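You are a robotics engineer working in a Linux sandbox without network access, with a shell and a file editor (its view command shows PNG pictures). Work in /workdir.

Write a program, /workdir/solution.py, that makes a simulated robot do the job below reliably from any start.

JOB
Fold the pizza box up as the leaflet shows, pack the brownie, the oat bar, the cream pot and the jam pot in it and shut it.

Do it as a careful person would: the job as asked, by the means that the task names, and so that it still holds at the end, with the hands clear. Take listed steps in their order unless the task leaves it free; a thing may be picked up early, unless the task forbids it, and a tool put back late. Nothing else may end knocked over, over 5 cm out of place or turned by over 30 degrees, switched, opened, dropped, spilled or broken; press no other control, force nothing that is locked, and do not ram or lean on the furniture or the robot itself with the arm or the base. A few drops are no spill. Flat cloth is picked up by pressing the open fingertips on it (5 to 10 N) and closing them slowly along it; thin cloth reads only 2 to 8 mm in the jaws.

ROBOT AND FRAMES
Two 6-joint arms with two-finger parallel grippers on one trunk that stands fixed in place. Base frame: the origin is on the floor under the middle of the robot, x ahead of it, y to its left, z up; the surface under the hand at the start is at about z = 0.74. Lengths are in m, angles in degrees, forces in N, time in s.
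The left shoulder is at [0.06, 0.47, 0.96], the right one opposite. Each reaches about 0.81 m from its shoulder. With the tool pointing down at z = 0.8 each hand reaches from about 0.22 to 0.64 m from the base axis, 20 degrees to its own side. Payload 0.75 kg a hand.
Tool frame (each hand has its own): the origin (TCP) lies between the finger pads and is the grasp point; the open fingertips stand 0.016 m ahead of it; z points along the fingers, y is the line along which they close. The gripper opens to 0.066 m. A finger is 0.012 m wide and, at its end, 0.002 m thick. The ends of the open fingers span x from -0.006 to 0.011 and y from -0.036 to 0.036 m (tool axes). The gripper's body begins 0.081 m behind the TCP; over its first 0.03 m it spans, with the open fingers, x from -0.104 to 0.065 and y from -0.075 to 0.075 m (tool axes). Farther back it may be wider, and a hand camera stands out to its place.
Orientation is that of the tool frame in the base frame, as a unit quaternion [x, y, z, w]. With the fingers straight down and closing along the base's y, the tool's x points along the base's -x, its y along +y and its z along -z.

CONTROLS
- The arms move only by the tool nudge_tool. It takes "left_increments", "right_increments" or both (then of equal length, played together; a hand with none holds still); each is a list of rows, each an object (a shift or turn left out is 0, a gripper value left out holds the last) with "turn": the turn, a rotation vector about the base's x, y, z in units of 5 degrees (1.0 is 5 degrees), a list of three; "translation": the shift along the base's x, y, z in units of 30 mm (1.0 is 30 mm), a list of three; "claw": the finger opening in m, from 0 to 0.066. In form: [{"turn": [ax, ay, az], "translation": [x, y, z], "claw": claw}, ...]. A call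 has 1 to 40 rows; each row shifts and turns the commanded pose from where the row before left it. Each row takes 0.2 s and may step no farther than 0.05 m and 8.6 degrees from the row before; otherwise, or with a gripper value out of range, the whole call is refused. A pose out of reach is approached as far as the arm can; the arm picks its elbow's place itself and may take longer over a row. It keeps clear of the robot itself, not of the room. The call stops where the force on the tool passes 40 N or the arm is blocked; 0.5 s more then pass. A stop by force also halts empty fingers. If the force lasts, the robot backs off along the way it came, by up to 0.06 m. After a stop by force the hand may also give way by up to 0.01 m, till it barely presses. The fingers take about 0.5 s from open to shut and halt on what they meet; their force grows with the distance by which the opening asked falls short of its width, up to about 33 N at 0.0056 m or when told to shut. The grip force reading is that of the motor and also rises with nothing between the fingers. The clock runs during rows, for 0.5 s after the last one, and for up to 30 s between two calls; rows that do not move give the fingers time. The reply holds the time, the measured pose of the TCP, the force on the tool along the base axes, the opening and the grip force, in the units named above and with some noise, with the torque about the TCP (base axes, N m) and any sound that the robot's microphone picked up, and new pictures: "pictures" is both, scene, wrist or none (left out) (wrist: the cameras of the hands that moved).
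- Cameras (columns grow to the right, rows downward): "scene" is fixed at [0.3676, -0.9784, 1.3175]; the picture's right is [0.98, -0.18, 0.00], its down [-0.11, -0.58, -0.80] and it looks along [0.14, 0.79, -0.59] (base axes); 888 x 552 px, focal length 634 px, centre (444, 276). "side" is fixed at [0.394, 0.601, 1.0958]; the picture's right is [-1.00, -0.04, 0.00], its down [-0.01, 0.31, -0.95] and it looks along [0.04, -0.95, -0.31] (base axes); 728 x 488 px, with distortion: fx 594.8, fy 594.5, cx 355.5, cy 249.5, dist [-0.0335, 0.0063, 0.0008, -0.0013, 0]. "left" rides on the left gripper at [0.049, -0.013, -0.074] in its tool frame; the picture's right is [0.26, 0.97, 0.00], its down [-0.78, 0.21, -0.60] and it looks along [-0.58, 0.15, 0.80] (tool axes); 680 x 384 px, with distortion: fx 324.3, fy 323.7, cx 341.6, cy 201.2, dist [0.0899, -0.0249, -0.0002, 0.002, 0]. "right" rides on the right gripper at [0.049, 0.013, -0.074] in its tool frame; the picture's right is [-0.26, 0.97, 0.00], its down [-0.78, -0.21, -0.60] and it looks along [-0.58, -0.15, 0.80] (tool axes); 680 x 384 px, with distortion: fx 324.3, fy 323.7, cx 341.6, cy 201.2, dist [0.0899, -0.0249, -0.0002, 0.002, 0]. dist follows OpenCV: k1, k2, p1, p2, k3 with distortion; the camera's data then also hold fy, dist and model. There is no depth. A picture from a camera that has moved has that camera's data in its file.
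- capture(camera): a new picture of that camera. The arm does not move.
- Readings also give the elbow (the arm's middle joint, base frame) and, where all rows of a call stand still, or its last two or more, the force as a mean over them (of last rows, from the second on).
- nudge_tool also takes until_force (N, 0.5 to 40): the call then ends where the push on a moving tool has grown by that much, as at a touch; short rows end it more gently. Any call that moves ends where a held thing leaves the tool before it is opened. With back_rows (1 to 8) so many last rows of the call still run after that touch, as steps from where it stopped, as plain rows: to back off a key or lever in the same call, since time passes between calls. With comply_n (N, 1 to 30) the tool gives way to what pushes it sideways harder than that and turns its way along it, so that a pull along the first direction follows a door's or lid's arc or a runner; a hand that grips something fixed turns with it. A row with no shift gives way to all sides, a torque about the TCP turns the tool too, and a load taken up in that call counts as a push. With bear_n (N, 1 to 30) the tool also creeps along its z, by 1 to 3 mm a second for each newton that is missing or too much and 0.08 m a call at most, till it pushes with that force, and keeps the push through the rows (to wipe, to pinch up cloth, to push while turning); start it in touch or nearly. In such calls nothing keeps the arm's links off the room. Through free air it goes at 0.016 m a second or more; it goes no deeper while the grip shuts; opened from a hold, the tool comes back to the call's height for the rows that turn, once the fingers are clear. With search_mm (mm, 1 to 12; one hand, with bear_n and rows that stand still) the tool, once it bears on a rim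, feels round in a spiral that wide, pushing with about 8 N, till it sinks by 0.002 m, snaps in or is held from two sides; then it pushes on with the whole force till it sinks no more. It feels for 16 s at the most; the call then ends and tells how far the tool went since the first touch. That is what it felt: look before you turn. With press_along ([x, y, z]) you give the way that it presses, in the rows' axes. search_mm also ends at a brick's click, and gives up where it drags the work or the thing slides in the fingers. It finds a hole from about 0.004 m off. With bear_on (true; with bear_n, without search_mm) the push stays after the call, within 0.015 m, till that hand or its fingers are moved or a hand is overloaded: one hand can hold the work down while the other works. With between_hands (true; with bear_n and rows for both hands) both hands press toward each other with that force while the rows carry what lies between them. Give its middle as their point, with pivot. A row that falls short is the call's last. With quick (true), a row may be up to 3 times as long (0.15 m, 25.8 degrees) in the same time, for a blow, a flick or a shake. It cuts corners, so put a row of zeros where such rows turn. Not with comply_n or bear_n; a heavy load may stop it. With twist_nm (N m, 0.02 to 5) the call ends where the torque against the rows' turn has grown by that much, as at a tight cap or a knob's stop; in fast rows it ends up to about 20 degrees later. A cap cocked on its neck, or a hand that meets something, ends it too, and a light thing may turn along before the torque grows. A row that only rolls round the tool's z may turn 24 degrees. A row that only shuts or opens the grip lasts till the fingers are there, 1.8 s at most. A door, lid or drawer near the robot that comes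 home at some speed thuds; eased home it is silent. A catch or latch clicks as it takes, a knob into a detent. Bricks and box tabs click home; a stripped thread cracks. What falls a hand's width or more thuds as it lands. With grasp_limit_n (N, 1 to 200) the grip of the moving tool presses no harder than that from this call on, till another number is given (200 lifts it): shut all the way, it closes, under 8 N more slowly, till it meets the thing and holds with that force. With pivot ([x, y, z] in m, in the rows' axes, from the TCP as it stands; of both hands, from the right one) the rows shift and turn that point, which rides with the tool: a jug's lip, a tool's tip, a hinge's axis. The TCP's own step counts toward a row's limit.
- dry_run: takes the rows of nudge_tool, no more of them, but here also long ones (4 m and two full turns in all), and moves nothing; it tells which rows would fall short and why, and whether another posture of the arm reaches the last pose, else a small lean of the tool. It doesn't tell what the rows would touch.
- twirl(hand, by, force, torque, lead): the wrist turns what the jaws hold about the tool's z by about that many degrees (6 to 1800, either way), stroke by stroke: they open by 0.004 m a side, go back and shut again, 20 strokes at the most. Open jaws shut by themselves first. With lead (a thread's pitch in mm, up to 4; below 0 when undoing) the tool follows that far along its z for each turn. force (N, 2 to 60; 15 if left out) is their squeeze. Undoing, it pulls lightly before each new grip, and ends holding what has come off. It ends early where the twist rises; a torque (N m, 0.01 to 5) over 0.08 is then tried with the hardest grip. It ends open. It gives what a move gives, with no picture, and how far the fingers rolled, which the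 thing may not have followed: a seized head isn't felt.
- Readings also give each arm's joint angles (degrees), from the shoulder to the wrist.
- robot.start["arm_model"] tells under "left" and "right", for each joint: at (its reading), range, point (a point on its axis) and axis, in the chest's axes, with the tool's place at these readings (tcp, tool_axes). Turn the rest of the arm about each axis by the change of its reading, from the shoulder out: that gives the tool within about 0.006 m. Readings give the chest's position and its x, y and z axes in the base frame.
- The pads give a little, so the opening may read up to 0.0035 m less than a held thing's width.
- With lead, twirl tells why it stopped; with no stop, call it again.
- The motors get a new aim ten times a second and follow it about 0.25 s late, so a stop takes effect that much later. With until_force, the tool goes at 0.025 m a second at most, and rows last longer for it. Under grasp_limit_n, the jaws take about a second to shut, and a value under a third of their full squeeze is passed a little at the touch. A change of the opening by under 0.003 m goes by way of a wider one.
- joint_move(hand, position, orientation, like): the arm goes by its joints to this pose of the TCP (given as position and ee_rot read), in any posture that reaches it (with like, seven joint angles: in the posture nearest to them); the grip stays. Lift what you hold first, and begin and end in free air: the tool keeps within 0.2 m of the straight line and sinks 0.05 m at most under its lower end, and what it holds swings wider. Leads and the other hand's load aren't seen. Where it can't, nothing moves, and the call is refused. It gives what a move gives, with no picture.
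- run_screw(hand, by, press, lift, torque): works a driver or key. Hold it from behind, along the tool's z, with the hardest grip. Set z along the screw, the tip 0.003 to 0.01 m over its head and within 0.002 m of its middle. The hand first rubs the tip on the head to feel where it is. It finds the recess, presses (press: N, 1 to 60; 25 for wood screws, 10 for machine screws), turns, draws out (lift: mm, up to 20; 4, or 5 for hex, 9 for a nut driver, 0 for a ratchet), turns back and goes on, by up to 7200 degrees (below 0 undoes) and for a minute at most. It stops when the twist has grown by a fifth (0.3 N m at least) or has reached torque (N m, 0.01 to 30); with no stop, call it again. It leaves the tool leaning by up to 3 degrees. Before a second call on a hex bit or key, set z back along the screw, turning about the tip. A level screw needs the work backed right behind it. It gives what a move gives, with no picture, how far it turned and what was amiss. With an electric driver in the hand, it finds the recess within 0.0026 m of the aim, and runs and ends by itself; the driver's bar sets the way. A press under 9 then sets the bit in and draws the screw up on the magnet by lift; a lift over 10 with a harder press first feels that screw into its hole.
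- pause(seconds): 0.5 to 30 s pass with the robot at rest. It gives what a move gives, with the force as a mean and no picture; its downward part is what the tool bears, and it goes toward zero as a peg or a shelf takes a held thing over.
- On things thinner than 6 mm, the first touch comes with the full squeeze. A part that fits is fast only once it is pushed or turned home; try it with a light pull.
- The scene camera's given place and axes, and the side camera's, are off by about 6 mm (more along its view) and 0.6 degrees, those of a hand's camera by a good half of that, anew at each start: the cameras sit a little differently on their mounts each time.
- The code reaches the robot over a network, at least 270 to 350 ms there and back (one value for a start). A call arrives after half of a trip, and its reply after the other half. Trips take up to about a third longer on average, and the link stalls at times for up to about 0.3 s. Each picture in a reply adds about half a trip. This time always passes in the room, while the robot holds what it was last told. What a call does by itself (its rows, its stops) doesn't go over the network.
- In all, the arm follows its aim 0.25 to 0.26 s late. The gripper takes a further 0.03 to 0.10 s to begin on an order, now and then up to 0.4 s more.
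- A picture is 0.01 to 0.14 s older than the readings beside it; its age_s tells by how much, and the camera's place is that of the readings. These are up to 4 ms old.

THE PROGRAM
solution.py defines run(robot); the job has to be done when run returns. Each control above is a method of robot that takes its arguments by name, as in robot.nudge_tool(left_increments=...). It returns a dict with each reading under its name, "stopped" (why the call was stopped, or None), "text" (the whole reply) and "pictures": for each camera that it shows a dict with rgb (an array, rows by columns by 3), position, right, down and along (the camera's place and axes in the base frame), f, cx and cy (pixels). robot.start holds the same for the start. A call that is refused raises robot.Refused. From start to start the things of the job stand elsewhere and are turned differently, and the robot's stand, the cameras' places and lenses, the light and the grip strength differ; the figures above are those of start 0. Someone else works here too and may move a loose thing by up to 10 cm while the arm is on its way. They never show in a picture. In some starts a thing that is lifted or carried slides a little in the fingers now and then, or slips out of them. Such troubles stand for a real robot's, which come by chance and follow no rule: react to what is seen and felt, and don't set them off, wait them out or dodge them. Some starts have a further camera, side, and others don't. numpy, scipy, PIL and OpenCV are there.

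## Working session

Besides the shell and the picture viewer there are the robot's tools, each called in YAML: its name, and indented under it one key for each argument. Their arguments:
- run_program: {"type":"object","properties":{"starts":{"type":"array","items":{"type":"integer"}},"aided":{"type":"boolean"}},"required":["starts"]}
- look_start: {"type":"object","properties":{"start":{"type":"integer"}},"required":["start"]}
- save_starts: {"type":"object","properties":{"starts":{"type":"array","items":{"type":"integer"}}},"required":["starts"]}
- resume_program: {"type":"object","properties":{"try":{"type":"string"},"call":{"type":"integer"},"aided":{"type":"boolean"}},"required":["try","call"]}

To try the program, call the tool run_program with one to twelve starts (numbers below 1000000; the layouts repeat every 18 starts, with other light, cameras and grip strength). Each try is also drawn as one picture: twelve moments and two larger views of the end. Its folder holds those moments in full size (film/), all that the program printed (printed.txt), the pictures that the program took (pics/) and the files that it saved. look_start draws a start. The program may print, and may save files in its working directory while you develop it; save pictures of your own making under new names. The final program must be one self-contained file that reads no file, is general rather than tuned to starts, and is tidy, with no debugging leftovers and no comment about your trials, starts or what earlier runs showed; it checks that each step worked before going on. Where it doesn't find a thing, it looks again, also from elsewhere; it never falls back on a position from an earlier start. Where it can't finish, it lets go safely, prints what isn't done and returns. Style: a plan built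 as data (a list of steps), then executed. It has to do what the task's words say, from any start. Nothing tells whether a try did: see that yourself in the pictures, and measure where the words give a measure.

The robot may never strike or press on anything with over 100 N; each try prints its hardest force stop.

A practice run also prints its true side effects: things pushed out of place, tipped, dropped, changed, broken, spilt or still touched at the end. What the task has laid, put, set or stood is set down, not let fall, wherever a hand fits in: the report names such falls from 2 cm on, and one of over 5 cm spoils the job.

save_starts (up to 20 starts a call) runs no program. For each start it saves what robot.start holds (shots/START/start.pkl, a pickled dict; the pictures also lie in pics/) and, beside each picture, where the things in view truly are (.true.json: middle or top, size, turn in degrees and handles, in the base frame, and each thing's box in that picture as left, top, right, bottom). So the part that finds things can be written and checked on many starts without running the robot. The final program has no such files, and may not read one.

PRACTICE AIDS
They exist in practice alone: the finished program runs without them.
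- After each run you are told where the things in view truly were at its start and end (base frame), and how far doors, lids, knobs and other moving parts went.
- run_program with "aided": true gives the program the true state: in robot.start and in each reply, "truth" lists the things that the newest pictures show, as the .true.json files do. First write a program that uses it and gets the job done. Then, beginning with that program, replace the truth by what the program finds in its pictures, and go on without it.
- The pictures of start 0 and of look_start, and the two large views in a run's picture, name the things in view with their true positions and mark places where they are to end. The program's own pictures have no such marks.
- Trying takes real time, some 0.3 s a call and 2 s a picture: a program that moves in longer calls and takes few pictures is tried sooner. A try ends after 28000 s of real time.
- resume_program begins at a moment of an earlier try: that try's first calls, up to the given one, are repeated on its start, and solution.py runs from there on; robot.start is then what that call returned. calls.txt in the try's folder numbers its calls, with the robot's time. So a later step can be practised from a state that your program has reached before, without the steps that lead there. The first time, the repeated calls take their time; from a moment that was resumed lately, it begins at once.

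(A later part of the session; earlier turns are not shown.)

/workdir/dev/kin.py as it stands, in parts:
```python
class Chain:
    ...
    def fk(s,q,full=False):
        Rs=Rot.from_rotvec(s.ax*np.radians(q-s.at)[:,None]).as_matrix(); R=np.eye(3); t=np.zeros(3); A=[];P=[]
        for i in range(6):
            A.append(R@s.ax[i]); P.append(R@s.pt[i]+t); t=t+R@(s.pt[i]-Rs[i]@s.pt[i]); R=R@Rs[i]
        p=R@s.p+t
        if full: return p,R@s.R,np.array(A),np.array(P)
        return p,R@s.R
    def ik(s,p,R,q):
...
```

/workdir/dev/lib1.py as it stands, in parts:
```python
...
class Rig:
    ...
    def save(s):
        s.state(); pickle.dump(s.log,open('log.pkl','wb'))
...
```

run_program:
  starts: [0,7,13]
  aided: true

```text
start 0: the program ran to its end; ended at 122 s after 37 calls; force stops 0; side effects: none; picture: runs/014_start0/film.png
truly, at the start (base frame, m): pizza box middle [0.462, -0.25, 0.741], turned 169.0 degrees; brownie middle [0.557, 0.09, 0.757], turned -98.0 degrees; pizza box inside top [0.462, -0.252, 0.743], turned 169.0 degrees; oat bar middle [0.535, 0.0, 0.755], turned -15.0 degrees; cream pot middle [0.449, 0.113, 0.755], turned -102.0 degrees; jam pot middle [0.431, 0.025, 0.755], turned -102.0 degrees; pizza box right side middle [0.356, -0.23, 0.741], turned to 0.0 degrees (shut 90.0, open 0.0); pizza box right front ear middle [0.378, -0.116, 0.741], turned to -0.0 degrees (shut 90.0, open 0.0); pizza box front wall middle [0.484, -0.139, 0.741], turned to -0.0 degrees (shut 90.0, open 0.0); pizza box wall top middle [0.488, -0.114, 0.741], turned to 0.0 degrees (shut 90.0, open 0.0); pizza box right back ear middle [0.335, -0.34, 0.741], turned to 0.0 degrees (shut 90.0, open 0.0); pizza box back wall middle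 [0.441, -0.361, 0.741], turned to -0.0 degrees (shut 90.0, open 0.0); pizza box inner wall middle [0.493, -0.09, 0.741], turned to 0.0 degrees (shut 90.0, open 0.0); snack tray middle [0.494, 0.057, 0.742], turned -102.0 degrees; pizza box left side middle [0.569, -0.27, 0.741], turned to 0.0 degrees (shut 90.0, open 0.0); pizza box left front ear middle [0.59, -0.157, 0.741], turned to -0.0 degrees (shut 90.0, open 0.0)
truly, at the end (base frame, m): pizza box middle [0.462, -0.25, 0.741], turned 169.0 degrees; brownie middle [0.557, 0.09, 0.757], turned -98.0 degrees; pizza box inside top [0.462, -0.252, 0.743], turned 169.0 degrees; oat bar middle [0.535, 0.0, 0.755], turned -15.0 degrees; cream pot middle [0.449, 0.113, 0.755], turned -102.0 degrees; jam pot middle [0.431, 0.025, 0.755], turned -102.0 degrees; pizza box inner wall middle [0.493, -0.09, 0.741], turned to 0.0 degrees (shut 90.0, open 0.0); pizza box wall top middle [0.488, -0.114, 0.741], turned to 0.0 degrees (shut 90.0, open 0.0); pizza box right front ear middle [0.378, -0.116, 0.741], turned to -0.0 degrees (shut 90.0, open 0.0); pizza box front wall middle [0.484, -0.139, 0.741], turned to -0.0 degrees (shut 90.0, open 0.0); snack tray middle [0.494, 0.057, 0.742], turned -102.0 degrees; pizza box left front ear middle [0.59, -0.157, 0.741], turned to -0.0 degrees (shut 90.0, open 0.0); pizza box right side middle [0.356, -0.23, 0.741], turned to 0.0 degrees (shut 90.0, open 0.0); pizza box left side middle [0.569, -0.27, 0.741], turned to 0.0 degrees (shut 90.0, open 0.0); blue tea towel middle [0.45, 0.394, 0.767], its own corners [[0.509, 0.474, 0.75], [0.459, 0.427, 0.745], [0.368, 0.312, 0.746], [0.485, 0.405, 0.773]], 19% lying open; pizza box right back ear middle [0.335, -0.34, 0.741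], turned to 0.0 degrees (shut 90.0, open 0.0)
truly, parts that move: pizza box right side turns from 90 (shut) to 0 (open) degrees: 0 at the start, 0 to 0 on the way, 0 at the end; pizza box right front ear turns from 90 (shut) to 0 (open) degrees: -0 at the start, -0 to -0 on the way, -0 at the end; pizza box front wall turns from 90 (shut) to 0 (open) degrees: -0 at the start, -0 to -0 on the way, -0 at the end; pizza box wall top turns from 90 (shut) to 0 (open) degrees: 0 at the start, 0 to 0 on the way, 0 at the end; pizza box right back ear turns from 90 (shut) to 0 (open) degrees: 0 at the start, 0 to 0 on the way, 0 at the end; pizza box back wall turns from 90 (shut) to 0 (open) degrees: -0 at the start, -0 to -0 on the way, -0 at the end; pizza box inner wall turns from 90 (shut) to 0 (open) degrees: 0 at the start, 0 to 0 on the way, 0 at the end; pizza box left side turns from 90 (shut) to 0 (open) degrees: 0 at the start, 0 to 0 on the way, 0 at the end
STATE 37 {'left': [0.33, 0.33, 1.02, 0.0, 1.0, 0.0, 0.0, 0.066], 'right': [0.43699, -0.05635, 0.8216, 0.61503, 0.78671, 0.02642, 0.04615, 0.066]}

start 7: the program ran to its end; ended at 99 s after 37 calls; force stops 0; side effects: none; picture: runs/014_start7/film.png
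truly, at the start (base frame, m): pizza box middle [0.506, -0.222, 0.741], turned 178.0 degrees; brownie middle [0.403, 0.198, 0.757], turned 91.0 degrees; pizza box inside top [0.506, -0.223, 0.743], turned 178.0 degrees; oat bar middle [0.411, 0.291, 0.755], turned 174.0 degrees; cream pot middle [0.513, 0.192, 0.755], turned 87.0 degrees; jam pot middle [0.517, 0.282, 0.755], turned 87.0 degrees; pizza box right front ear middle [0.403, -0.102, 0.741], turned to -0.0 degrees (shut 90.0, open 0.0); pizza box right side middle [0.398, -0.217, 0.741], turned to 0.0 degrees (shut 90.0, open 0.0); snack tray middle [0.46, 0.24, 0.742], turned 87.0 degrees; pizza box wall top middle [0.512, -0.084, 0.741], turned to -0.0 degrees (shut 90.0, open 0.0); pizza box front wall middle [0.511, -0.108, 0.741], turned to -0.0 degrees (shut 90.0, open 0.0); pizza box inner wall middle [0.513, -0.059, 0.741], turned to 0.0 degrees (shut 90.0, open 0.0); pizza box right back ear middle [0.394, -0.33, 0.741], turned to 0.0 degrees (shut 90.0, open 0.0); pizza box left front ear middle [0.619, -0.111, 0.741], turned to -0.0 degrees (shut 90.0, open 0.0); blue tea towel middle [0.4, 0.544, 0.767], its own corners [[0.459, 0.624, 0.75], [0.409, 0.577, 0.745], [0.318, 0.462, 0.746], [0.435, 0.555, 0.773]], 19% lying open; pizza box back wall middle [0.501, -0.335, 0.741], turned to -0.0 degrees (shut 90.0, open 0.0)
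truly, at the end (base frame, m): pizza box middle [0.506, -0.222, 0.741], turned 178.0 degrees; brownie middle [0.403, 0.198, 0.757], turned 91.0 degrees; pizza box inside top [0.506, -0.223, 0.743], turned 178.0 degrees; oat bar middle [0.411, 0.291, 0.755], turned 174.0 degrees; cream pot middle [0.513, 0.192, 0.755], turned 87.0 degrees; jam pot middle [0.517, 0.282, 0.755], turned 87.0 degrees; pizza box right lid wing middle [0.398, -0.441, 0.741], turned to 0.0 degrees (shut 90.0, open 0.0); pizza box lid flap middle [0.492, -0.546, 0.741], turned to 0.0 degrees (shut 90.0, open 0.0); pizza box lid middle [0.497, -0.443, 0.741], turned to 0.0 degrees (shut 90.0, open 0.0); pizza box right back ear middle [0.394, -0.33, 0.741], turned to 0.0 degrees (shut 90.0, open 0.0); pizza box left lid wing middle [0.595, -0.45, 0.741], turned to 0.0 degrees (shut 90.0, open 0.0); pizza box back wall middle [0.501, -0.335, 0.741], turned to -0.0 degrees (shut 90.0, open 0.0); pizza box left back ear middle [0.609, -0.339, 0.741], turned to 0.0 degrees (shut 90.0, open 0.0); pizza box right side middle [0.398, -0.217, 0.741], turned to 0.0 degrees (shut 90.0, open 0.0); snack tray middle [0.46, 0.24, 0.742], turned 87.0 degrees; blue tea towel middle [0.4, 0.544, 0.767], its own corners [[0.459, 0.624, 0.75], [0.409, 0.577, 0.745], [0.318, 0.462, 0.746], [0.435, 0.555, 0.773]], 19% lying open
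truly, parts that move: pizza box right front ear turns from 90 (shut) to 0 (open) degrees: -0 at the start, -0 to -0 on the way, -0 at the end; pizza box right side turns from 90 (shut) to 0 (open) degrees: 0 at the start, 0 to 0 on the way, 0 at the end; pizza box wall top turns from 90 (shut) to 0 (open) degrees: -0 at the start, -0 to -0 on the way, -0 at the end; pizza box front wall turns from 90 (shut) to 0 (open) degrees: -0 at the start, -0 to -0 on the way, -0 at the end; pizza box inner wall turns from 90 (shut) to 0 (open) degrees: 0 at the start, 0 to 0 on the way, 0 at the end; pizza box right back ear turns from 90 (shut) to 0 (open) degrees: 0 at the start, 0 to 0 on the way, 0 at the end; pizza box left front ear turns from 90 (shut) to 0 (open) degrees: -0 at the start, -0 to -0 on the way, -0 at the end; pizza box back wall turns from 90 (shut) to 0 (open) degrees: -0 at the start, -0 to -0 on the way, -0 at the end
STATE 37 {'left': [0.33, 0.33, 1.02, 0.0, 1.0, 0.0, 0.0, 0.066], 'right': [0.41612, -0.50999, 0.82472, -0.36916, 0.92764, 0.01157, -0.05551, 0.066]}

start 13: the program ran to its end; ended at 116 s after 37 calls; force stops 0; side effects: none; picture: runs/014_start13/film.png
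truly, at the start (base frame, m): pizza box middle [0.431, -0.146, 0.741], turned -169.0 degrees; brownie middle [0.351, 0.262, 0.757], turned 71.0 degrees; pizza box inside top [0.432, -0.147, 0.743], turned -169.0 degrees; oat bar middle [0.39, 0.347, 0.755], turned 154.0 degrees; cream pot middle [0.452, 0.219, 0.755], turned 67.0 degrees; jam pot middle [0.487, 0.301, 0.755], turned 67.0 degrees; snack tray middle [0.419, 0.282, 0.742], turned 67.0 degrees; pizza box right front ear middle [0.303, -0.054, 0.741], turned to -0.0 degrees (shut 90.0, open 0.0); pizza box right side middle [0.325, -0.167, 0.741], turned to 0.0 degrees (shut 90.0, open 0.0); pizza box front wall middle [0.409, -0.035, 0.741], turned to -0.0 degrees (shut 90.0, open 0.0); pizza box wall top middle [0.404, -0.01, 0.741], turned to 0.0 degrees (shut 90.0, open 0.0); blue tea towel middle [0.35, 0.544, 0.767], its own corners [[0.409, 0.624, 0.75], [0.359, 0.577, 0.745], [0.268, 0.462, 0.746], [0.385, 0.555, 0.773]], 19% lying open; pizza box inner wall middle [0.399, 0.014, 0.741], turned to 0.0 degrees (shut 90.0, open 0.0); green napkin middle [0.485, 0.566, 0.76], its own corners [[0.501, 0.626, 0.745], [0.528, 0.543, 0.745], [0.465, 0.459, 0.751], [0.387, 0.6, 0.768]], 31% lying open; laundry tray middle [0.485, 0.57, 0.762], turned -90.0 degrees; pizza box left front ear middle [0.515, -0.011, 0.741], turned to -0.0 degrees (shut 90.0, open 0.0)
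truly, at the end (base frame, m): pizza box middle [0.431, -0.146, 0.741], turned -169.0 degrees; brownie middle [0.351, 0.262, 0.757], turned 71.0 degrees; pizza box inside top [0.432, -0.147, 0.743], turned -169.0 degrees; oat bar middle [0.39, 0.347, 0.755], turned 154.0 degrees; cream pot middle [0.452, 0.219, 0.755], turned 67.0 degrees; jam pot middle [0.487, 0.301, 0.755], turned 67.0 degrees; pizza box front wall middle [0.409, -0.035, 0.741], turned to -0.0 degrees (shut 90.0, open 0.0); pizza box wall top middle [0.404, -0.01, 0.741], turned to 0.0 degrees (shut 90.0, open 0.0); pizza box inner wall middle [0.399, 0.014, 0.741], turned to 0.0 degrees (shut 90.0, open 0.0); pizza box right front ear middle [0.303, -0.054, 0.741], turned to -0.0 degrees (shut 90.0, open 0.0); pizza box left front ear middle [0.515, -0.011, 0.741], turned to -0.0 degrees (shut 90.0, open 0.0); pizza box right side middle [0.325, -0.167, 0.741], turned to 0.0 degrees (shut 90.0, open 0.0); pizza box left side middle [0.537, -0.125, 0.741], turned to 0.0 degrees (shut 90.0, open 0.0); pizza box back wall middle [0.454, -0.257, 0.741], turned to -0.0 degrees (shut 90.0, open 0.0); pizza box right back ear middle [0.348, -0.277, 0.741], turned to 0.0 degrees (shut 90.0, open 0.0); pizza box left back ear middle [0.559, -0.235, 0.741], turned to 0.0 degrees (shut 90.0, open 0.0)
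truly, parts that move: pizza box right front ear turns from 90 (shut) to 0 (open) degrees: -0 at the start, -0 to -0 on the way, -0 at the end; pizza box right side turns from 90 (shut) to 0 (open) degrees: 0 at the start, 0 to 0 on the way, 0 at the end; pizza box front wall turns from 90 (shut) to 0 (open) degrees: -0 at the start, -0 to -0 on the way, -0 at the end; pizza box wall top turns from 90 (shut) to 0 (open) degrees: 0 at the start, 0 to 0 on the way, 0 at the end; pizza box inner wall turns from 90 (shut) to 0 (open) degrees: 0 at the start, 0 to 0 on the way, 0 at the end; pizza box left front ear turns from 90 (shut) to 0 (open) degrees: -0 at the start, -0 to -0 on the way, -0 at the end; pizza box lid turns from 90 (shut) to 0 (open) degrees: 0 at the start, 0 to 0 on the way, 0 at the end; pizza box back wall turns from 90 (shut) to 0 (open) degrees: -0 at the start, -0 to -0 on the way, -0 at the end
STATE 37 {'left': [0.33, 0.33, 1.02, 0.0, 1.0, 0.0, 0.0, 0.066], 'right': [0.41226, -0.05809, 0.83116, -0.14913, 0.95937, 0.21249, -0.11053, 0.066]}
```

```bash
ls /workdir/runs
```

```text
002_start0
003_start0
004_start0
005_start0
006_start0
007_start0
008_start0
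009_start0
010_start0
011_start0
012_start0
013_start0
014_start0
014_start13
014_start7
```

```bash
cd /workdir; ls; ls dev runs; cat dev/lib1.py; cat dev/kin.py
```

```text
dev
pics
runs
shots
solution.py
start0
dev:
a.png
all0.png
all1.png
b.png
e.py
e1.py
f00.png
f04.png
f05.png
f06.png
f07.png
f08.png
f09.png
f10.png
f11.png
f12.png
f13.png
f14.png
f15.png
f16.png
fit0.py
kin.py
lib0.py
lib1.py
mk.sh
mont.py
util.py
v.py

runs:
002_start0
003_start0
004_start0
005_start0
006_start0
007_start0
008_start0
009_start0
010_start0
011_start0
012_start0
013_start0
014_start0
014_start13
014_start7
import time, pickle, json
import numpy as np, cv2
from scipy.spatial.transform import Rotation as Rot
np.set_printoptions(precision=1, suppress=True, linewidth=200)
DOWN = np.array([[-1.,0,0],[0,1,0],[0,0,-1]])
def rz(a): return Rot.from_euler('z',a,degrees=True).as_matrix()
def ry(a): return Rot.from_euler('y',a,degrees=True).as_matrix()
def rx(a): return Rot.from_euler('x',a,degrees=True).as_matrix()
def rot(ax,a): return Rot.from_rotvec(np.array(ax,float)/np.linalg.norm(ax)*a,degrees=True).as_matrix()
TIP=np.array([0,0,.016])
SH={'right side':'RS','left side':'LS','right front ear':'RFE','left front ear':'LFE','right back ear':'RBE','left back ear':'LBE','front wall':'FW','wall top':'WT','inner wall':'IW','back wall':'BW','right lid wing':'RW','left lid wing':'LW'}
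class Rig:
    """poses: (tip position mm in box frame, R in box frame, claw mm)"""
    def __init__(s, robot, cmd=None, n=0):
        s.r=robot; s.last=robot.start; s.log=[]; s.n=n; s.th={}
        s.cmd={h:s.meas(h) for h in('left','right')}; s.claw={h:robot.start[h+'_gripper_width'] for h in s.cmd}
        if cmd: s.cmd={h:(np.array(v[:3]),Rot.from_quat(v[3:7]).as_matrix()) for h,v in cmd.items()}; s.claw={h:v[7] for h,v in cmd.items()}
        s.err={'right':(np.array([0,0,.001]),Rot.from_rotvec([1.5,.5,-.8],degrees=True).as_matrix()),'left':(np.zeros(3),np.eye(3))}
        s.truth(robot.start)
        if 'pizza box' not in s.th: s.truth(robot.capture(camera='scene')); s.n+=1
        s.frame()
    def state(s):
        print('STATE',s.n,{h:[round(float(x),5) for x in [*s.cmd[h][0],*Rot.from_matrix(s.cmd[h][1]).as_quat(),s.claw[h]]] for h in s.cmd})
    def truth(s,rep):
        new={t['name']:t for t in rep.get('truth',[])}; s.th.update(new); return new
    def frame(s):
        if 'pizza box' in s.th:
            b=s.th['pizza box']; s.o=np.array([*b['centre'][:2],.74]); s.B=rz(b['yaw'])
    def meas(s,h,rep=None):
        rep=rep or s.last
        return np.array(rep[h+'_position']),Rot.from_quat(rep[h+'_ee_rot']).as_matrix()
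    def tobase(s,h,p,R):
        R=s.B@R; p=s.o+s.B@(np.array(p,float)/1000)-R@TIP
        return p-s.err[h][0],s.err[h][1].T@R
    def tobox(s,h,p,R):
        R=s.err[h][1]@R; return (p+s.err[h][0]+R@TIP-s.o)@s.B*1000,s.B.T@R
    def at(s,h): return s.tobox(h,*s.meas(h))
    def rows(s,h,path,step,ang):
        rows=[]; p0,R0=s.cmd[h]; c0=s.claw[h]
        for w in path:
            p,R=s.tobase(h,w[0],w[1]); c=w[2]/1000 if len(w)>2 and w[2] is not None else c0
            dp=p-p0; dr=Rot.from_matrix(R@R0.T).as_rotvec(degrees=True)
            n=max(1,int(np.ceil(max(np.linalg.norm(dp)/step*1000,np.linalg.norm(dr)/ang)-1e-6)))
            if len(w)>3: n=max(n,w[3])
            for i in range(n): rows.append({'translation':list(map(float,dp/n/.03)),'turn':list(map(float,dr/n/5)),'claw':float(np.clip(c,0,.066))})
            p0,R0,c0=p,R,c
        s.cmd[h]=(p0,R0); s.claw[h]=c0
        return rows
    def go(s,h,*path,step=30,ang=8,tag='',pic=None,**kw):
        rows=s.rows(h,path,step,ang)
        for i in range(0,len(rows),40):
            rep=s.r.nudge_tool(**{h+'_increments':rows[i:i+40]},**kw,**({'pictures':pic} if pic and i+40>=len(rows) else {})); s.n+=1
            if rep['stopped']: break
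        s.note(rep,tag,h,pic); return rep
    def settle(s,h,p,R,c=None,n=2,tag='settle',pic=None):
        for i in range(n):
            pm,Rm=s.at(h); pc,Rc=s.tobox(h,*s.cmd[h])
            s.go(h,(pc+.9*(np.array(p)-pm),R@Rm.T@Rc,c),tag=tag,pic=pic if i==n-1 else None)
    def rel(s,h,d=(0,0,0),Q=np.eye(3),piv=None,c=None,n=1,**kw):
        pc,Rc=s.tobox(h,*s.cmd[h]); pm=s.at(h)[0]; piv=pm if piv is None else np.array(piv,float)
        return s.go(h,(pc+Q@(pm-piv)+piv-pm+d,Q@Rc,c,n),**kw)
    def sync(s,h):
        s.cmd[h]=s.meas(h)
    def roll(s,h,ax,a,side,n=1,c=None,d=(0,0,0),**kw):
        p,Rm=s.at(h); wm=s.last[h+'_gripper_width']*1000; y=Rm[:,1]*np.sign(Rm[:,1]@side); piv=p+y*(wm/2+1); pc,Rc=s.tobox(h,*s.cmd[h])
        path=[]
        for i in range(1,n+1):
            Q=rot(ax,a*i/n); path.append((pc+Q@(p-piv)+piv-p+np.array(d)*i/n,Q@Rc,c))
        return s.go(h,*path,**kw)
    def snap(s,cam,tag=''):
        rep=s.r.capture(camera=cam); s.n+=1; print(s.n,tag,cam,s.tstr(rep)); s.log.append((tag,dict(rep),dict(s.cmd),s.n))
    def tstr(s,rep):
        new=s.truth(rep); out=' '.join(f"{SH.get(n[10:],n[10:])}={t['now']:.0f}" for n,t in sorted(new.items()) if 'now' in t and abs(t['now'])>.5)
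        if 'pizza box' in new:
            b=new['pizza box']; out+=f" box={(np.array(b['centre'])-s.o)@s.B*1000} yaw={b['yaw']} tilt={b['tilt']}"
        return out
    def note(s,rep,tag,h,pic):
        s.last=rep
        if 'now the measured' in rep['text']: s.cmd[h]=s.meas(h)
        p,R=s.at(h); pc,Rc=s.tobox(h,*s.cmd[h])
        print(f"{s.n} {tag} {h[0]} p={p} d={p-pc} dr={Rot.from_matrix(R@Rc.T).as_rotvec(degrees=True)} F={np.array(rep[h+'_wrist_force'])@s.B} T={np.array(rep[h+'_torque'])@s.B*10} w={rep[h+'_gripper_width']*1000:.1f} g={rep[h+'_finger_force']}",rep['stopped'] or '',s.tstr(rep) if pic else '', ' | '.join(l for l in rep['text'].split('\n') if not l.startswith(('left','right','clock','chest','stopped','stops so'))))
        s.log.append((tag,dict(rep),dict(s.cmd),s.n))
    def save(s):
        s.state(); pickle.dump(s.log,open('log.pkl','wb'))
def down(az):
    """tool straight down, its x (camera side) pointing to azimuth az in the box frame"""
    return rz(az)@np.diag([1.,-1,-1])
class Chain:
    J=[0,1,3,4,5,6]
    def __init__(s,m,chest):
        s.at=np.array(m['at'])[s.J]; s.rng=np.array(m['range'])[s.J]; s.pt=np.array(m['point'])[s.J]+chest
        s.ax=np.array(m['axis'])[s.J]; s.ax/=np.linalg.norm(s.ax,axis=1)[:,None]
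        s.p=np.array(m['tcp'])+chest; s.R=Rot.from_matrix(np.array(m['tool_axes']).T).as_matrix()
    def fk(s,q,full=False):
        Rs=Rot.from_rotvec(s.ax*np.radians(q-s.at)[:,None]).as_matrix(); R=np.eye(3); t=np.zeros(3); A=[];P=[]
        for i in range(6):
            A.append(R@s.ax[i]); P.append(R@s.pt[i]+t); t=t+R@(s.pt[i]-Rs[i]@s.pt[i]); R=R@Rs[i]
        p=R@s.p+t
        if full: return p,R@s.R,np.array(A),np.array(P)
        return p,R@s.R
    def ik(s,p,R,q):
        q=np.array(q,float)
        for i in range(60):
            p0,R0,A,P=s.fk(q,True); e=np.r_[p-p0,.2*Rot.from_matrix(R@R0.T).as_rotvec()]
            if np.linalg.norm(e)<2e-5: break
            J=np.vstack([np.cross(A,p0-P).T,.2*A.T]); d=np.degrees(J.T@np.linalg.solve(J@J.T+1e-5*np.eye(6),e))
            q=np.clip(q+d*min(1,20/np.abs(d).max()),s.rng[:,0],s.rng[:,1])
        return q,np.linalg.norm(e)
```

```bash
cd /workdir; cat dev/e.py; cat dev/fit0.py; cat dev/util.py; cat dev/v.py; cat dev/mont.py
```

```text
def run(robot):
    g=Rig(robot); h='right'; g.err[h]=(np.zeros(3),np.eye(3))
    ch=Chain(robot.start['arm_model'][h],np.array(robot.start['chest position']))
    import io,contextlib
    rng=np.random.default_rng(int(g.o[0]*1000)); q=ch.at; k=0
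    with contextlib.redirect_stdout(io.StringIO()):
        g.go('left',(*g.tobox('left',np.array([.33,.33,1.02]),DOWN),66))
        while k<36:
            R=rot([*rng.normal(size=2),0],rng.uniform(0,42))@down(rng.uniform(-130,130))
            look=R@np.array([-.58,-.15,.8]); tgt=np.array([rng.uniform(-50,50),rng.choice([-120,-120,130,260]),0])
            if look[2]>-.6: continue
            p=tgt-look*rng.uniform(170,260)-R@[49,13,-90]
            if p[2]<50: continue
            pb,Rb=g.tobase(h,p,R); p0,R0=g.cmd[h]; qq=q; ok=(pb-.12*Rb[:,2])[0]<.52 and pb[0]>.3 and pb[1]<0
            rv=Rot.from_matrix(Rb@R0.T).as_rotvec()
            for t in np.linspace(0,1,12)[1:]:
                if not ok: break
                q2,e=ch.ik(p0+t*(pb-p0),Rot.from_rotvec(rv*t).as_matrix()@R0,qq); ok=e<1e-4 and q2[4]>15 and abs(q2[5])<165; qq=q2
            if not ok: continue
            q=qq; k+=1
            g.go(h,(p,R,66),step=45,pic='wrist')
    g.log.append(('start',dict(robot.start),None,0)); g.save()
from util import *
from scipy.optimize import least_squares
from scipy.ndimage import map_coordinates, gaussian_filter
HALF=np.array([(0,-182),(31,-182),(32,-185.5),(64,-185.5),(65,-182),(81.3,-182),(83.5,-141.6),(83.5,-135),(88,-134.6),(88,-92),(90,-92),(90,-143),(118,-143),(128,-123),(128,-88),(130,-88),(130,88),(128,88),(128,118),(118,137),(90,137),(90,92),(87,92),(87,135),(83,135),(83,141),(94,147),(106,160),(117,178),(117,287),(83,301),(83,308),(79,309),(66,341),(0,341)],float)
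def segs(half=HALF):
    full=np.vstack([half,(half[::-1]*[-1,1])[1:]])
    S=[(full[i],full[i+1]) for i in range(len(full)-1)]
    return S
def samples(S,step=4,minlen=9):
    P=[];N=[];I=[]
    for i,(a,b) in enumerate(S):
        L=np.linalg.norm(b-a)
        if L<minlen: continue
        if abs(a[0])<91 and abs(a[0])>86 and abs(a[0]-b[0])<1: continue
        t=(b-a)/L
        for s in np.linspace(2.5,L-2.5,max(2,int(L/step))): P.append(a+t*s);N.append([t[1],-t[0]]);I.append(i)
    return np.array(P),np.array(N),np.array(I)
def moved(pic,x,about):
    R=Rot.from_rotvec(x[3:]).as_matrix(); q=dict(pic)
    q['position']=about+R@(pic['position']-about)+x[:3]
    for k in('right','down','along'): q[k]=R@pic[k]
    return q
def fit(pic,c,yaw,about,ranges=(40,25,12,6,3,3),draw=None):
    P,N,I=samples(segs()); R=rz(yaw)
    W=np.c_[P,np.zeros(len(P))]/1000@R.T+[c[0],c[1],.743]; WN=np.c_[N,np.zeros(len(P))]@R.T
    B=gaussian_filter(pic['rgb'][:,:,2].astype(float),0.8); G=gaussian_filter(pic['rgb'].max(2).astype(float),.8); h,w=B.shape; x=np.zeros(6)
    top=np.percentile(B,90)
    for r in ranges:
        q=moved(pic,x,about); uv=proj(q,W); t=proj(q,W+0.001*np.cross([0,0,1],WN))-uv; n=np.c_[t[:,1],-t[:,0]]; n/=np.linalg.norm(n,axis=1)[:,None]
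        n*=np.sign(((proj(q,W+.001*WN)-uv)*n).sum(1))[:,None]
        cc=(W-q['position'])@np.array([q['right'],q['down'],q['along']]).T
        s=np.arange(-r-3,r+3.1,.5); pts=uv[:,None]+s[None,:,None]*n[:,None]
        v=map_coordinates(B,[pts[...,1],pts[...,0]],order=1,cval=np.nan); g=map_coordinates(G,[pts[...,1],pts[...,0]],order=1,cval=np.nan)
        d=np.nan_to_num((v[:,4:-8]-v[:,8:-4])*(v[:,:-12]>.55*top)*(g[:,12:]>.3*top))
        k=d.argmax(1); ok=(d.max(1)>.12*top)&(cc[:,2]>0.02)&(np.abs(cc[:,0]/cc[:,2])<1.2)&(np.abs(cc[:,1]/cc[:,2])<.8)&(k>0)&(k<d.shape[1]-1)
        k=np.clip(k,1,d.shape[1]-2); i=np.arange(len(k)); off=.5*(d[i,k-1]-d[i,k+1])/np.minimum(d[i,k-1]-2*d[i,k]+d[i,k+1],-1e-6)
        tgt=uv+(s[k+6]+.5*np.clip(off,-1,1))[:,None]*n
        f=lambda x:np.r_[((proj(moved(pic,x,about),W[ok])-tgt[ok])*n[ok]).sum(1),x[:3]/.01*r/10,x[3:]/.06*r/10]
        x=least_squares(f,x,loss='cauchy',f_scale=max(.6,r/5),x_scale=[.01]*3+[.03]*3).x
    res=f(x)[:-6]; scale=((proj(q,W+.001*WN)-uv)*n).sum(1)
    if draw:
        im=pic['rgb'][:,:,::-1].copy()
        for p in proj(moved(pic,x,about),W):
            if np.abs(p).max()<2000: cv2.circle(im,(int(round(p[0])),int(round(p[1]))),1,(0,0,255),-1)
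        for p in tgt[ok]: im[int(np.clip(round(p[1]),0,h-1)),int(np.clip(round(p[0]),0,w-1))]=(0,255,0)
        cv2.imwrite(draw,im)
    return x,ok.sum(),np.median(np.abs(res)),(I[ok],P[ok],-res/scale[ok])
if __name__=='__main__':
    from collections import defaultdict
    acc=defaultdict(list)
    for s in range(18):
        d=start(s); b=truth(s)['pizza box']; pic=d['pictures']['scene']
        x,n,r,(I,P,e)=fit(pic,b['centre'],b['yaw'],np.array(b['centre']),ranges=(15,8,4,3,3))
        print(s,np.round(x[:3]*1000,1),np.round(np.degrees(x[3:]),2),n,round(r,2))
        for i,p,ee in zip(I,P,e): acc[i].append((p[0],p[1],ee))
    S=segs()
    for i in sorted(acc):
        a=np.array(acc[i]); t=(a[:,:2]-S[i][0])@(S[i][1]-S[i][0])/np.sum((S[i][1]-S[i][0])**2)
        print(i,S[i],len(a),np.round([np.median(a[t<.5,2]),np.median(a[t>.5,2])],1))
import pickle, json, glob, numpy as np, cv2
from scipy.spatial.transform import Rotation as Rot
np.set_printoptions(precision=4, suppress=True, linewidth=160)
def rz(a): return Rot.from_euler('z',a,degrees=True).as_matrix()
def start(s): return pickle.load(open(f'/workdir/shots/{s}/start.pkl','rb'))
def truth(s):
    th={}
    for f in glob.glob(f'/workdir/shots/{s}/pics/*.true.json'):
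        for t in json.load(open(f))['things']: th[t['name']]=t
    return th
def proj(pic,P):
    R=np.array([pic['right'],pic['down'],pic['along']]); c=(np.asarray(P)-pic['position'])@R.T
    x=c[...,0]/c[...,2]; y=c[...,1]/c[...,2]
    k1,k2,p1,p2,k3=pic.get('dist',np.zeros(5)); r=x*x+y*y; g=1+k1*r+k2*r*r+k3*r**3
    return np.stack([pic['f']*(x*g+2*p1*x*y+p2*(r+2*x*x))+pic['cx'],pic.get('fy',pic['f'])*(y*g+p1*(r+2*y*y)+2*p2*x*y)+pic['cy']],-1)
# usage: v.py run cols width  n:cam[:x0,y0,x1,y1] ...
import sys,glob
from util import *
run=sorted(glob.glob(f'/workdir/runs/{int(sys.argv[1]):03d}_*'))[0]; cols,w=int(sys.argv[2]),int(sys.argv[3])
log=pickle.load(open(run+'/log.pkl','rb')); ims=[]
ent={e[3] if len(e)>3 else i+1:e for i,e in enumerate(log)}
for a in sys.argv[4:]:
    t=a.split(':'); cam={'r':'right','l':'left','s':'scene','d':'side'}[t[1]]
    ns=[int(t[0])] if '-' not in t[0] else range(int(t[0].split('-')[0]),int(t[0].split('-')[1])+1)
    for n in ns:
        if n not in ent or cam not in ent[n][1].get('pictures',{}): continue
        im=ent[n][1]['pictures'][cam]['rgb'][:,:,::-1]
        if len(t)>2: c=list(map(int,t[2].split(','))); im=im[c[1]:c[3],c[0]:c[2]]
        im=(255*(im/255.)**.8).astype(np.uint8)
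        im=cv2.resize(im,(w,int(im.shape[0]*w/im.shape[1])),interpolation=cv2.INTER_AREA if w<im.shape[1] else cv2.INTER_CUBIC)
        cv2.putText(im,f'{n} {ent[n][0]}',(4,16),0,.55,(0,0,255),2); ims.append(im)
h=max(i.shape[0] for i in ims); ims=[np.pad(i,((0,h-i.shape[0]),(0,0),(0,0))) for i in ims]
while len(ims)%cols: ims.append(np.zeros_like(ims[0]))
cv2.imwrite('/workdir/dev/a.png',np.vstack([np.hstack(ims[r:r+cols]) for r in range(0,len(ims),cols)]))
import sys,cv2,numpy as np,os
# usage: mont.py out cols width files...
out,cols,w=sys.argv[1],int(sys.argv[2]),int(sys.argv[3]); ims=[]
for f in sys.argv[4:]:
    crop=None
    if ':' in f: f,c=f.split(':'); crop=list(map(int,c.split(',')))
    im=cv2.imread(f)
    if crop: im=im[crop[1]:crop[3],crop[0]:crop[2]]
    im=cv2.resize(im,(w,int(im.shape[0]*w/im.shape[1])),interpolation=cv2.INTER_AREA if w<im.shape[1] else cv2.INTER_CUBIC)
    cv2.putText(im,os.path.basename(f)[:-4],(4,16),0,.55,(0,255,255),1); ims.append(im)
h=max(i.shape[0] for i in ims); ims=[np.pad(i,((0,h-i.shape[0]),(0,0),(0,0))) for i in ims]
while len(ims)%cols: ims.append(np.zeros_like(ims[0]))
cv2.imwrite(out,np.vstack([np.hstack(ims[r:r+cols]) for r in range(0,len(ims),cols)]))
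```

View /workdir/start0/pics/000_scene.png

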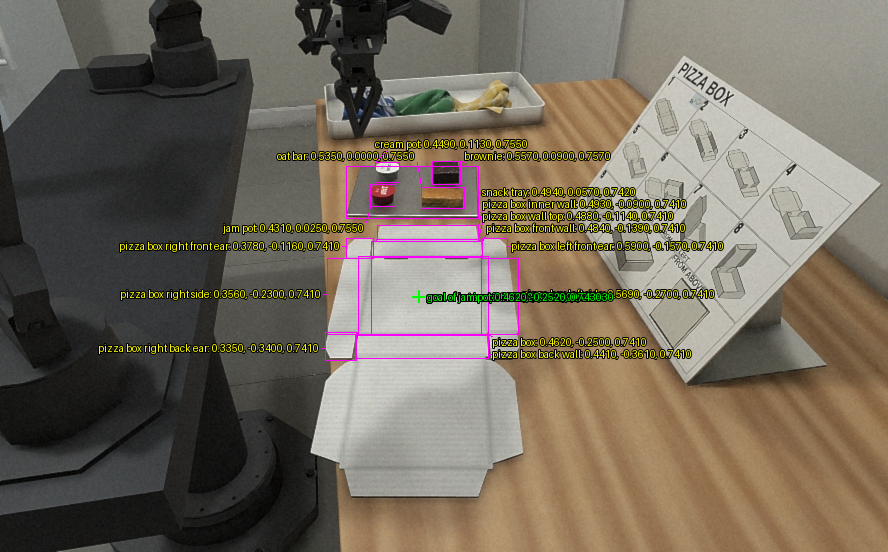

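```bash
cd /workdir/dev; cat > an14.py <<'EOF'
from util import *
exec(open('kin.py').read())
np.set_printoptions(precision=2, suppress=True, linewidth=200)
J=[0,1,3,4,5,6]
for s in (0,7,13):
    log=pickle.load(open(f'/workdir/runs/014_start{s}/log.pkl','rb')); st=log[-1][1]
    ch=Chain(st['arm_model']['right'],np.array(st['chest position']))
    print(s,'at',ch.at); 
    qp=ch.at; D=[]
    for tag,rep,cmd,n in log[1:-1]:
        qm=np.array(rep['right_joint angles'])[J]
        p=np.array(rep['right_position']); R=Rot.from_quat(rep['right_ee_rot']).as_matrix()
        qm2,_=ch.ik(p,R,qm); qc,e=ch.ik(*cmd['right'],qm)
        # direction at the end of the move
        p0,R0=ch.fk(qp); pc,Rc=cmd['right']; rv=Rot.from_matrix(Rc@R0.T).as_rotvec()
        qb,_=ch.ik(p0+.85*(pc-p0),Rot.from_rotvec(rv*.85).as_matrix()@R0,qc)
        D.append(np.r_[qc,qc-qb,qm2-qc,qm2-qm,rep['right_wrist_force'],rep['right_torque']]); qp=qc
    D=np.array(D); np.save(f'lag{s}.npy',D)
    print('fk mismatch',D[:,18:24].mean(0),D[:,18:24].std(0))
    for j in range(6):
        d=D[:,6+j]; e=D[:,12+j]
        print(j,'pos',e[d>1].mean().round(2),e[d>1].std().round(2),(d>1).sum(),'neg',e[d<-1].mean().round(2),e[d<-1].std().round(2),(d<-1).sum())
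EOF
python an14.py
```

```text
0 at [37.76 12.63 83.38 -0.03 84.7  37.62]
fk mismatch [ 0.03  0.   -0.02  0.    0.01  0.05] [0.04 0.06 0.09 0.06 0.06 0.07]
0 pos -0.4 0.41 15 neg 0.28 0.32 15
1 pos -0.35 0.6 21 neg 1.23 1.08 10
2 pos -0.77 0.62 11 neg -0.22 0.96 20
3 pos -0.37 0.59 13 neg 0.53 1.09 17
4 pos 1.17 1.05 17 neg 1.28 0.92 14
5 pos -0.13 1.16 19 neg 0.07 0.76 16
7 at [53.17 23.42 74.4   0.02 83.06 53.11]
fk mismatch [ 0.    0.03 -0.04  0.02  0.01 -0.02] [0.04 0.07 0.13 0.07 0.1  0.08]
0 pos -0.48 0.4 16 neg 0.07 0.3 12
1 pos -0.59 0.63 19 neg 1.73 0.81 8
2 pos -0.7 0.76 14 neg 0.49 1.22 19
3 pos -0.07 1.14 15 neg 1.1 0.79 12
4 pos 0.31 1.53 18 neg 0.67 1.01 15
5 pos -0.66 1.03 13 neg -0.2 0.73 18
13 at [ 61.74  26.18  51.1    0.04 103.46  61.64]
fk mismatch [ 0.01  0.01 -0.03  0.01  0.    0.02] [0.04 0.05 0.07 0.08 0.07 0.09]
0 pos -0.42 0.35 18 neg -0.14 0.31 14
1 pos -0.96 0.84 17 neg 0.24 0.41 7
2 pos 0.33 0.48 12 neg 0.93 1.28 18
3 pos -0.43 1.79 14 neg 0.85 0.95 16
4 pos 0.72 1.23 19 neg 1.0 1.13 8
5 pos -0.47 0.86 14 neg 0.43 1.45 21
```

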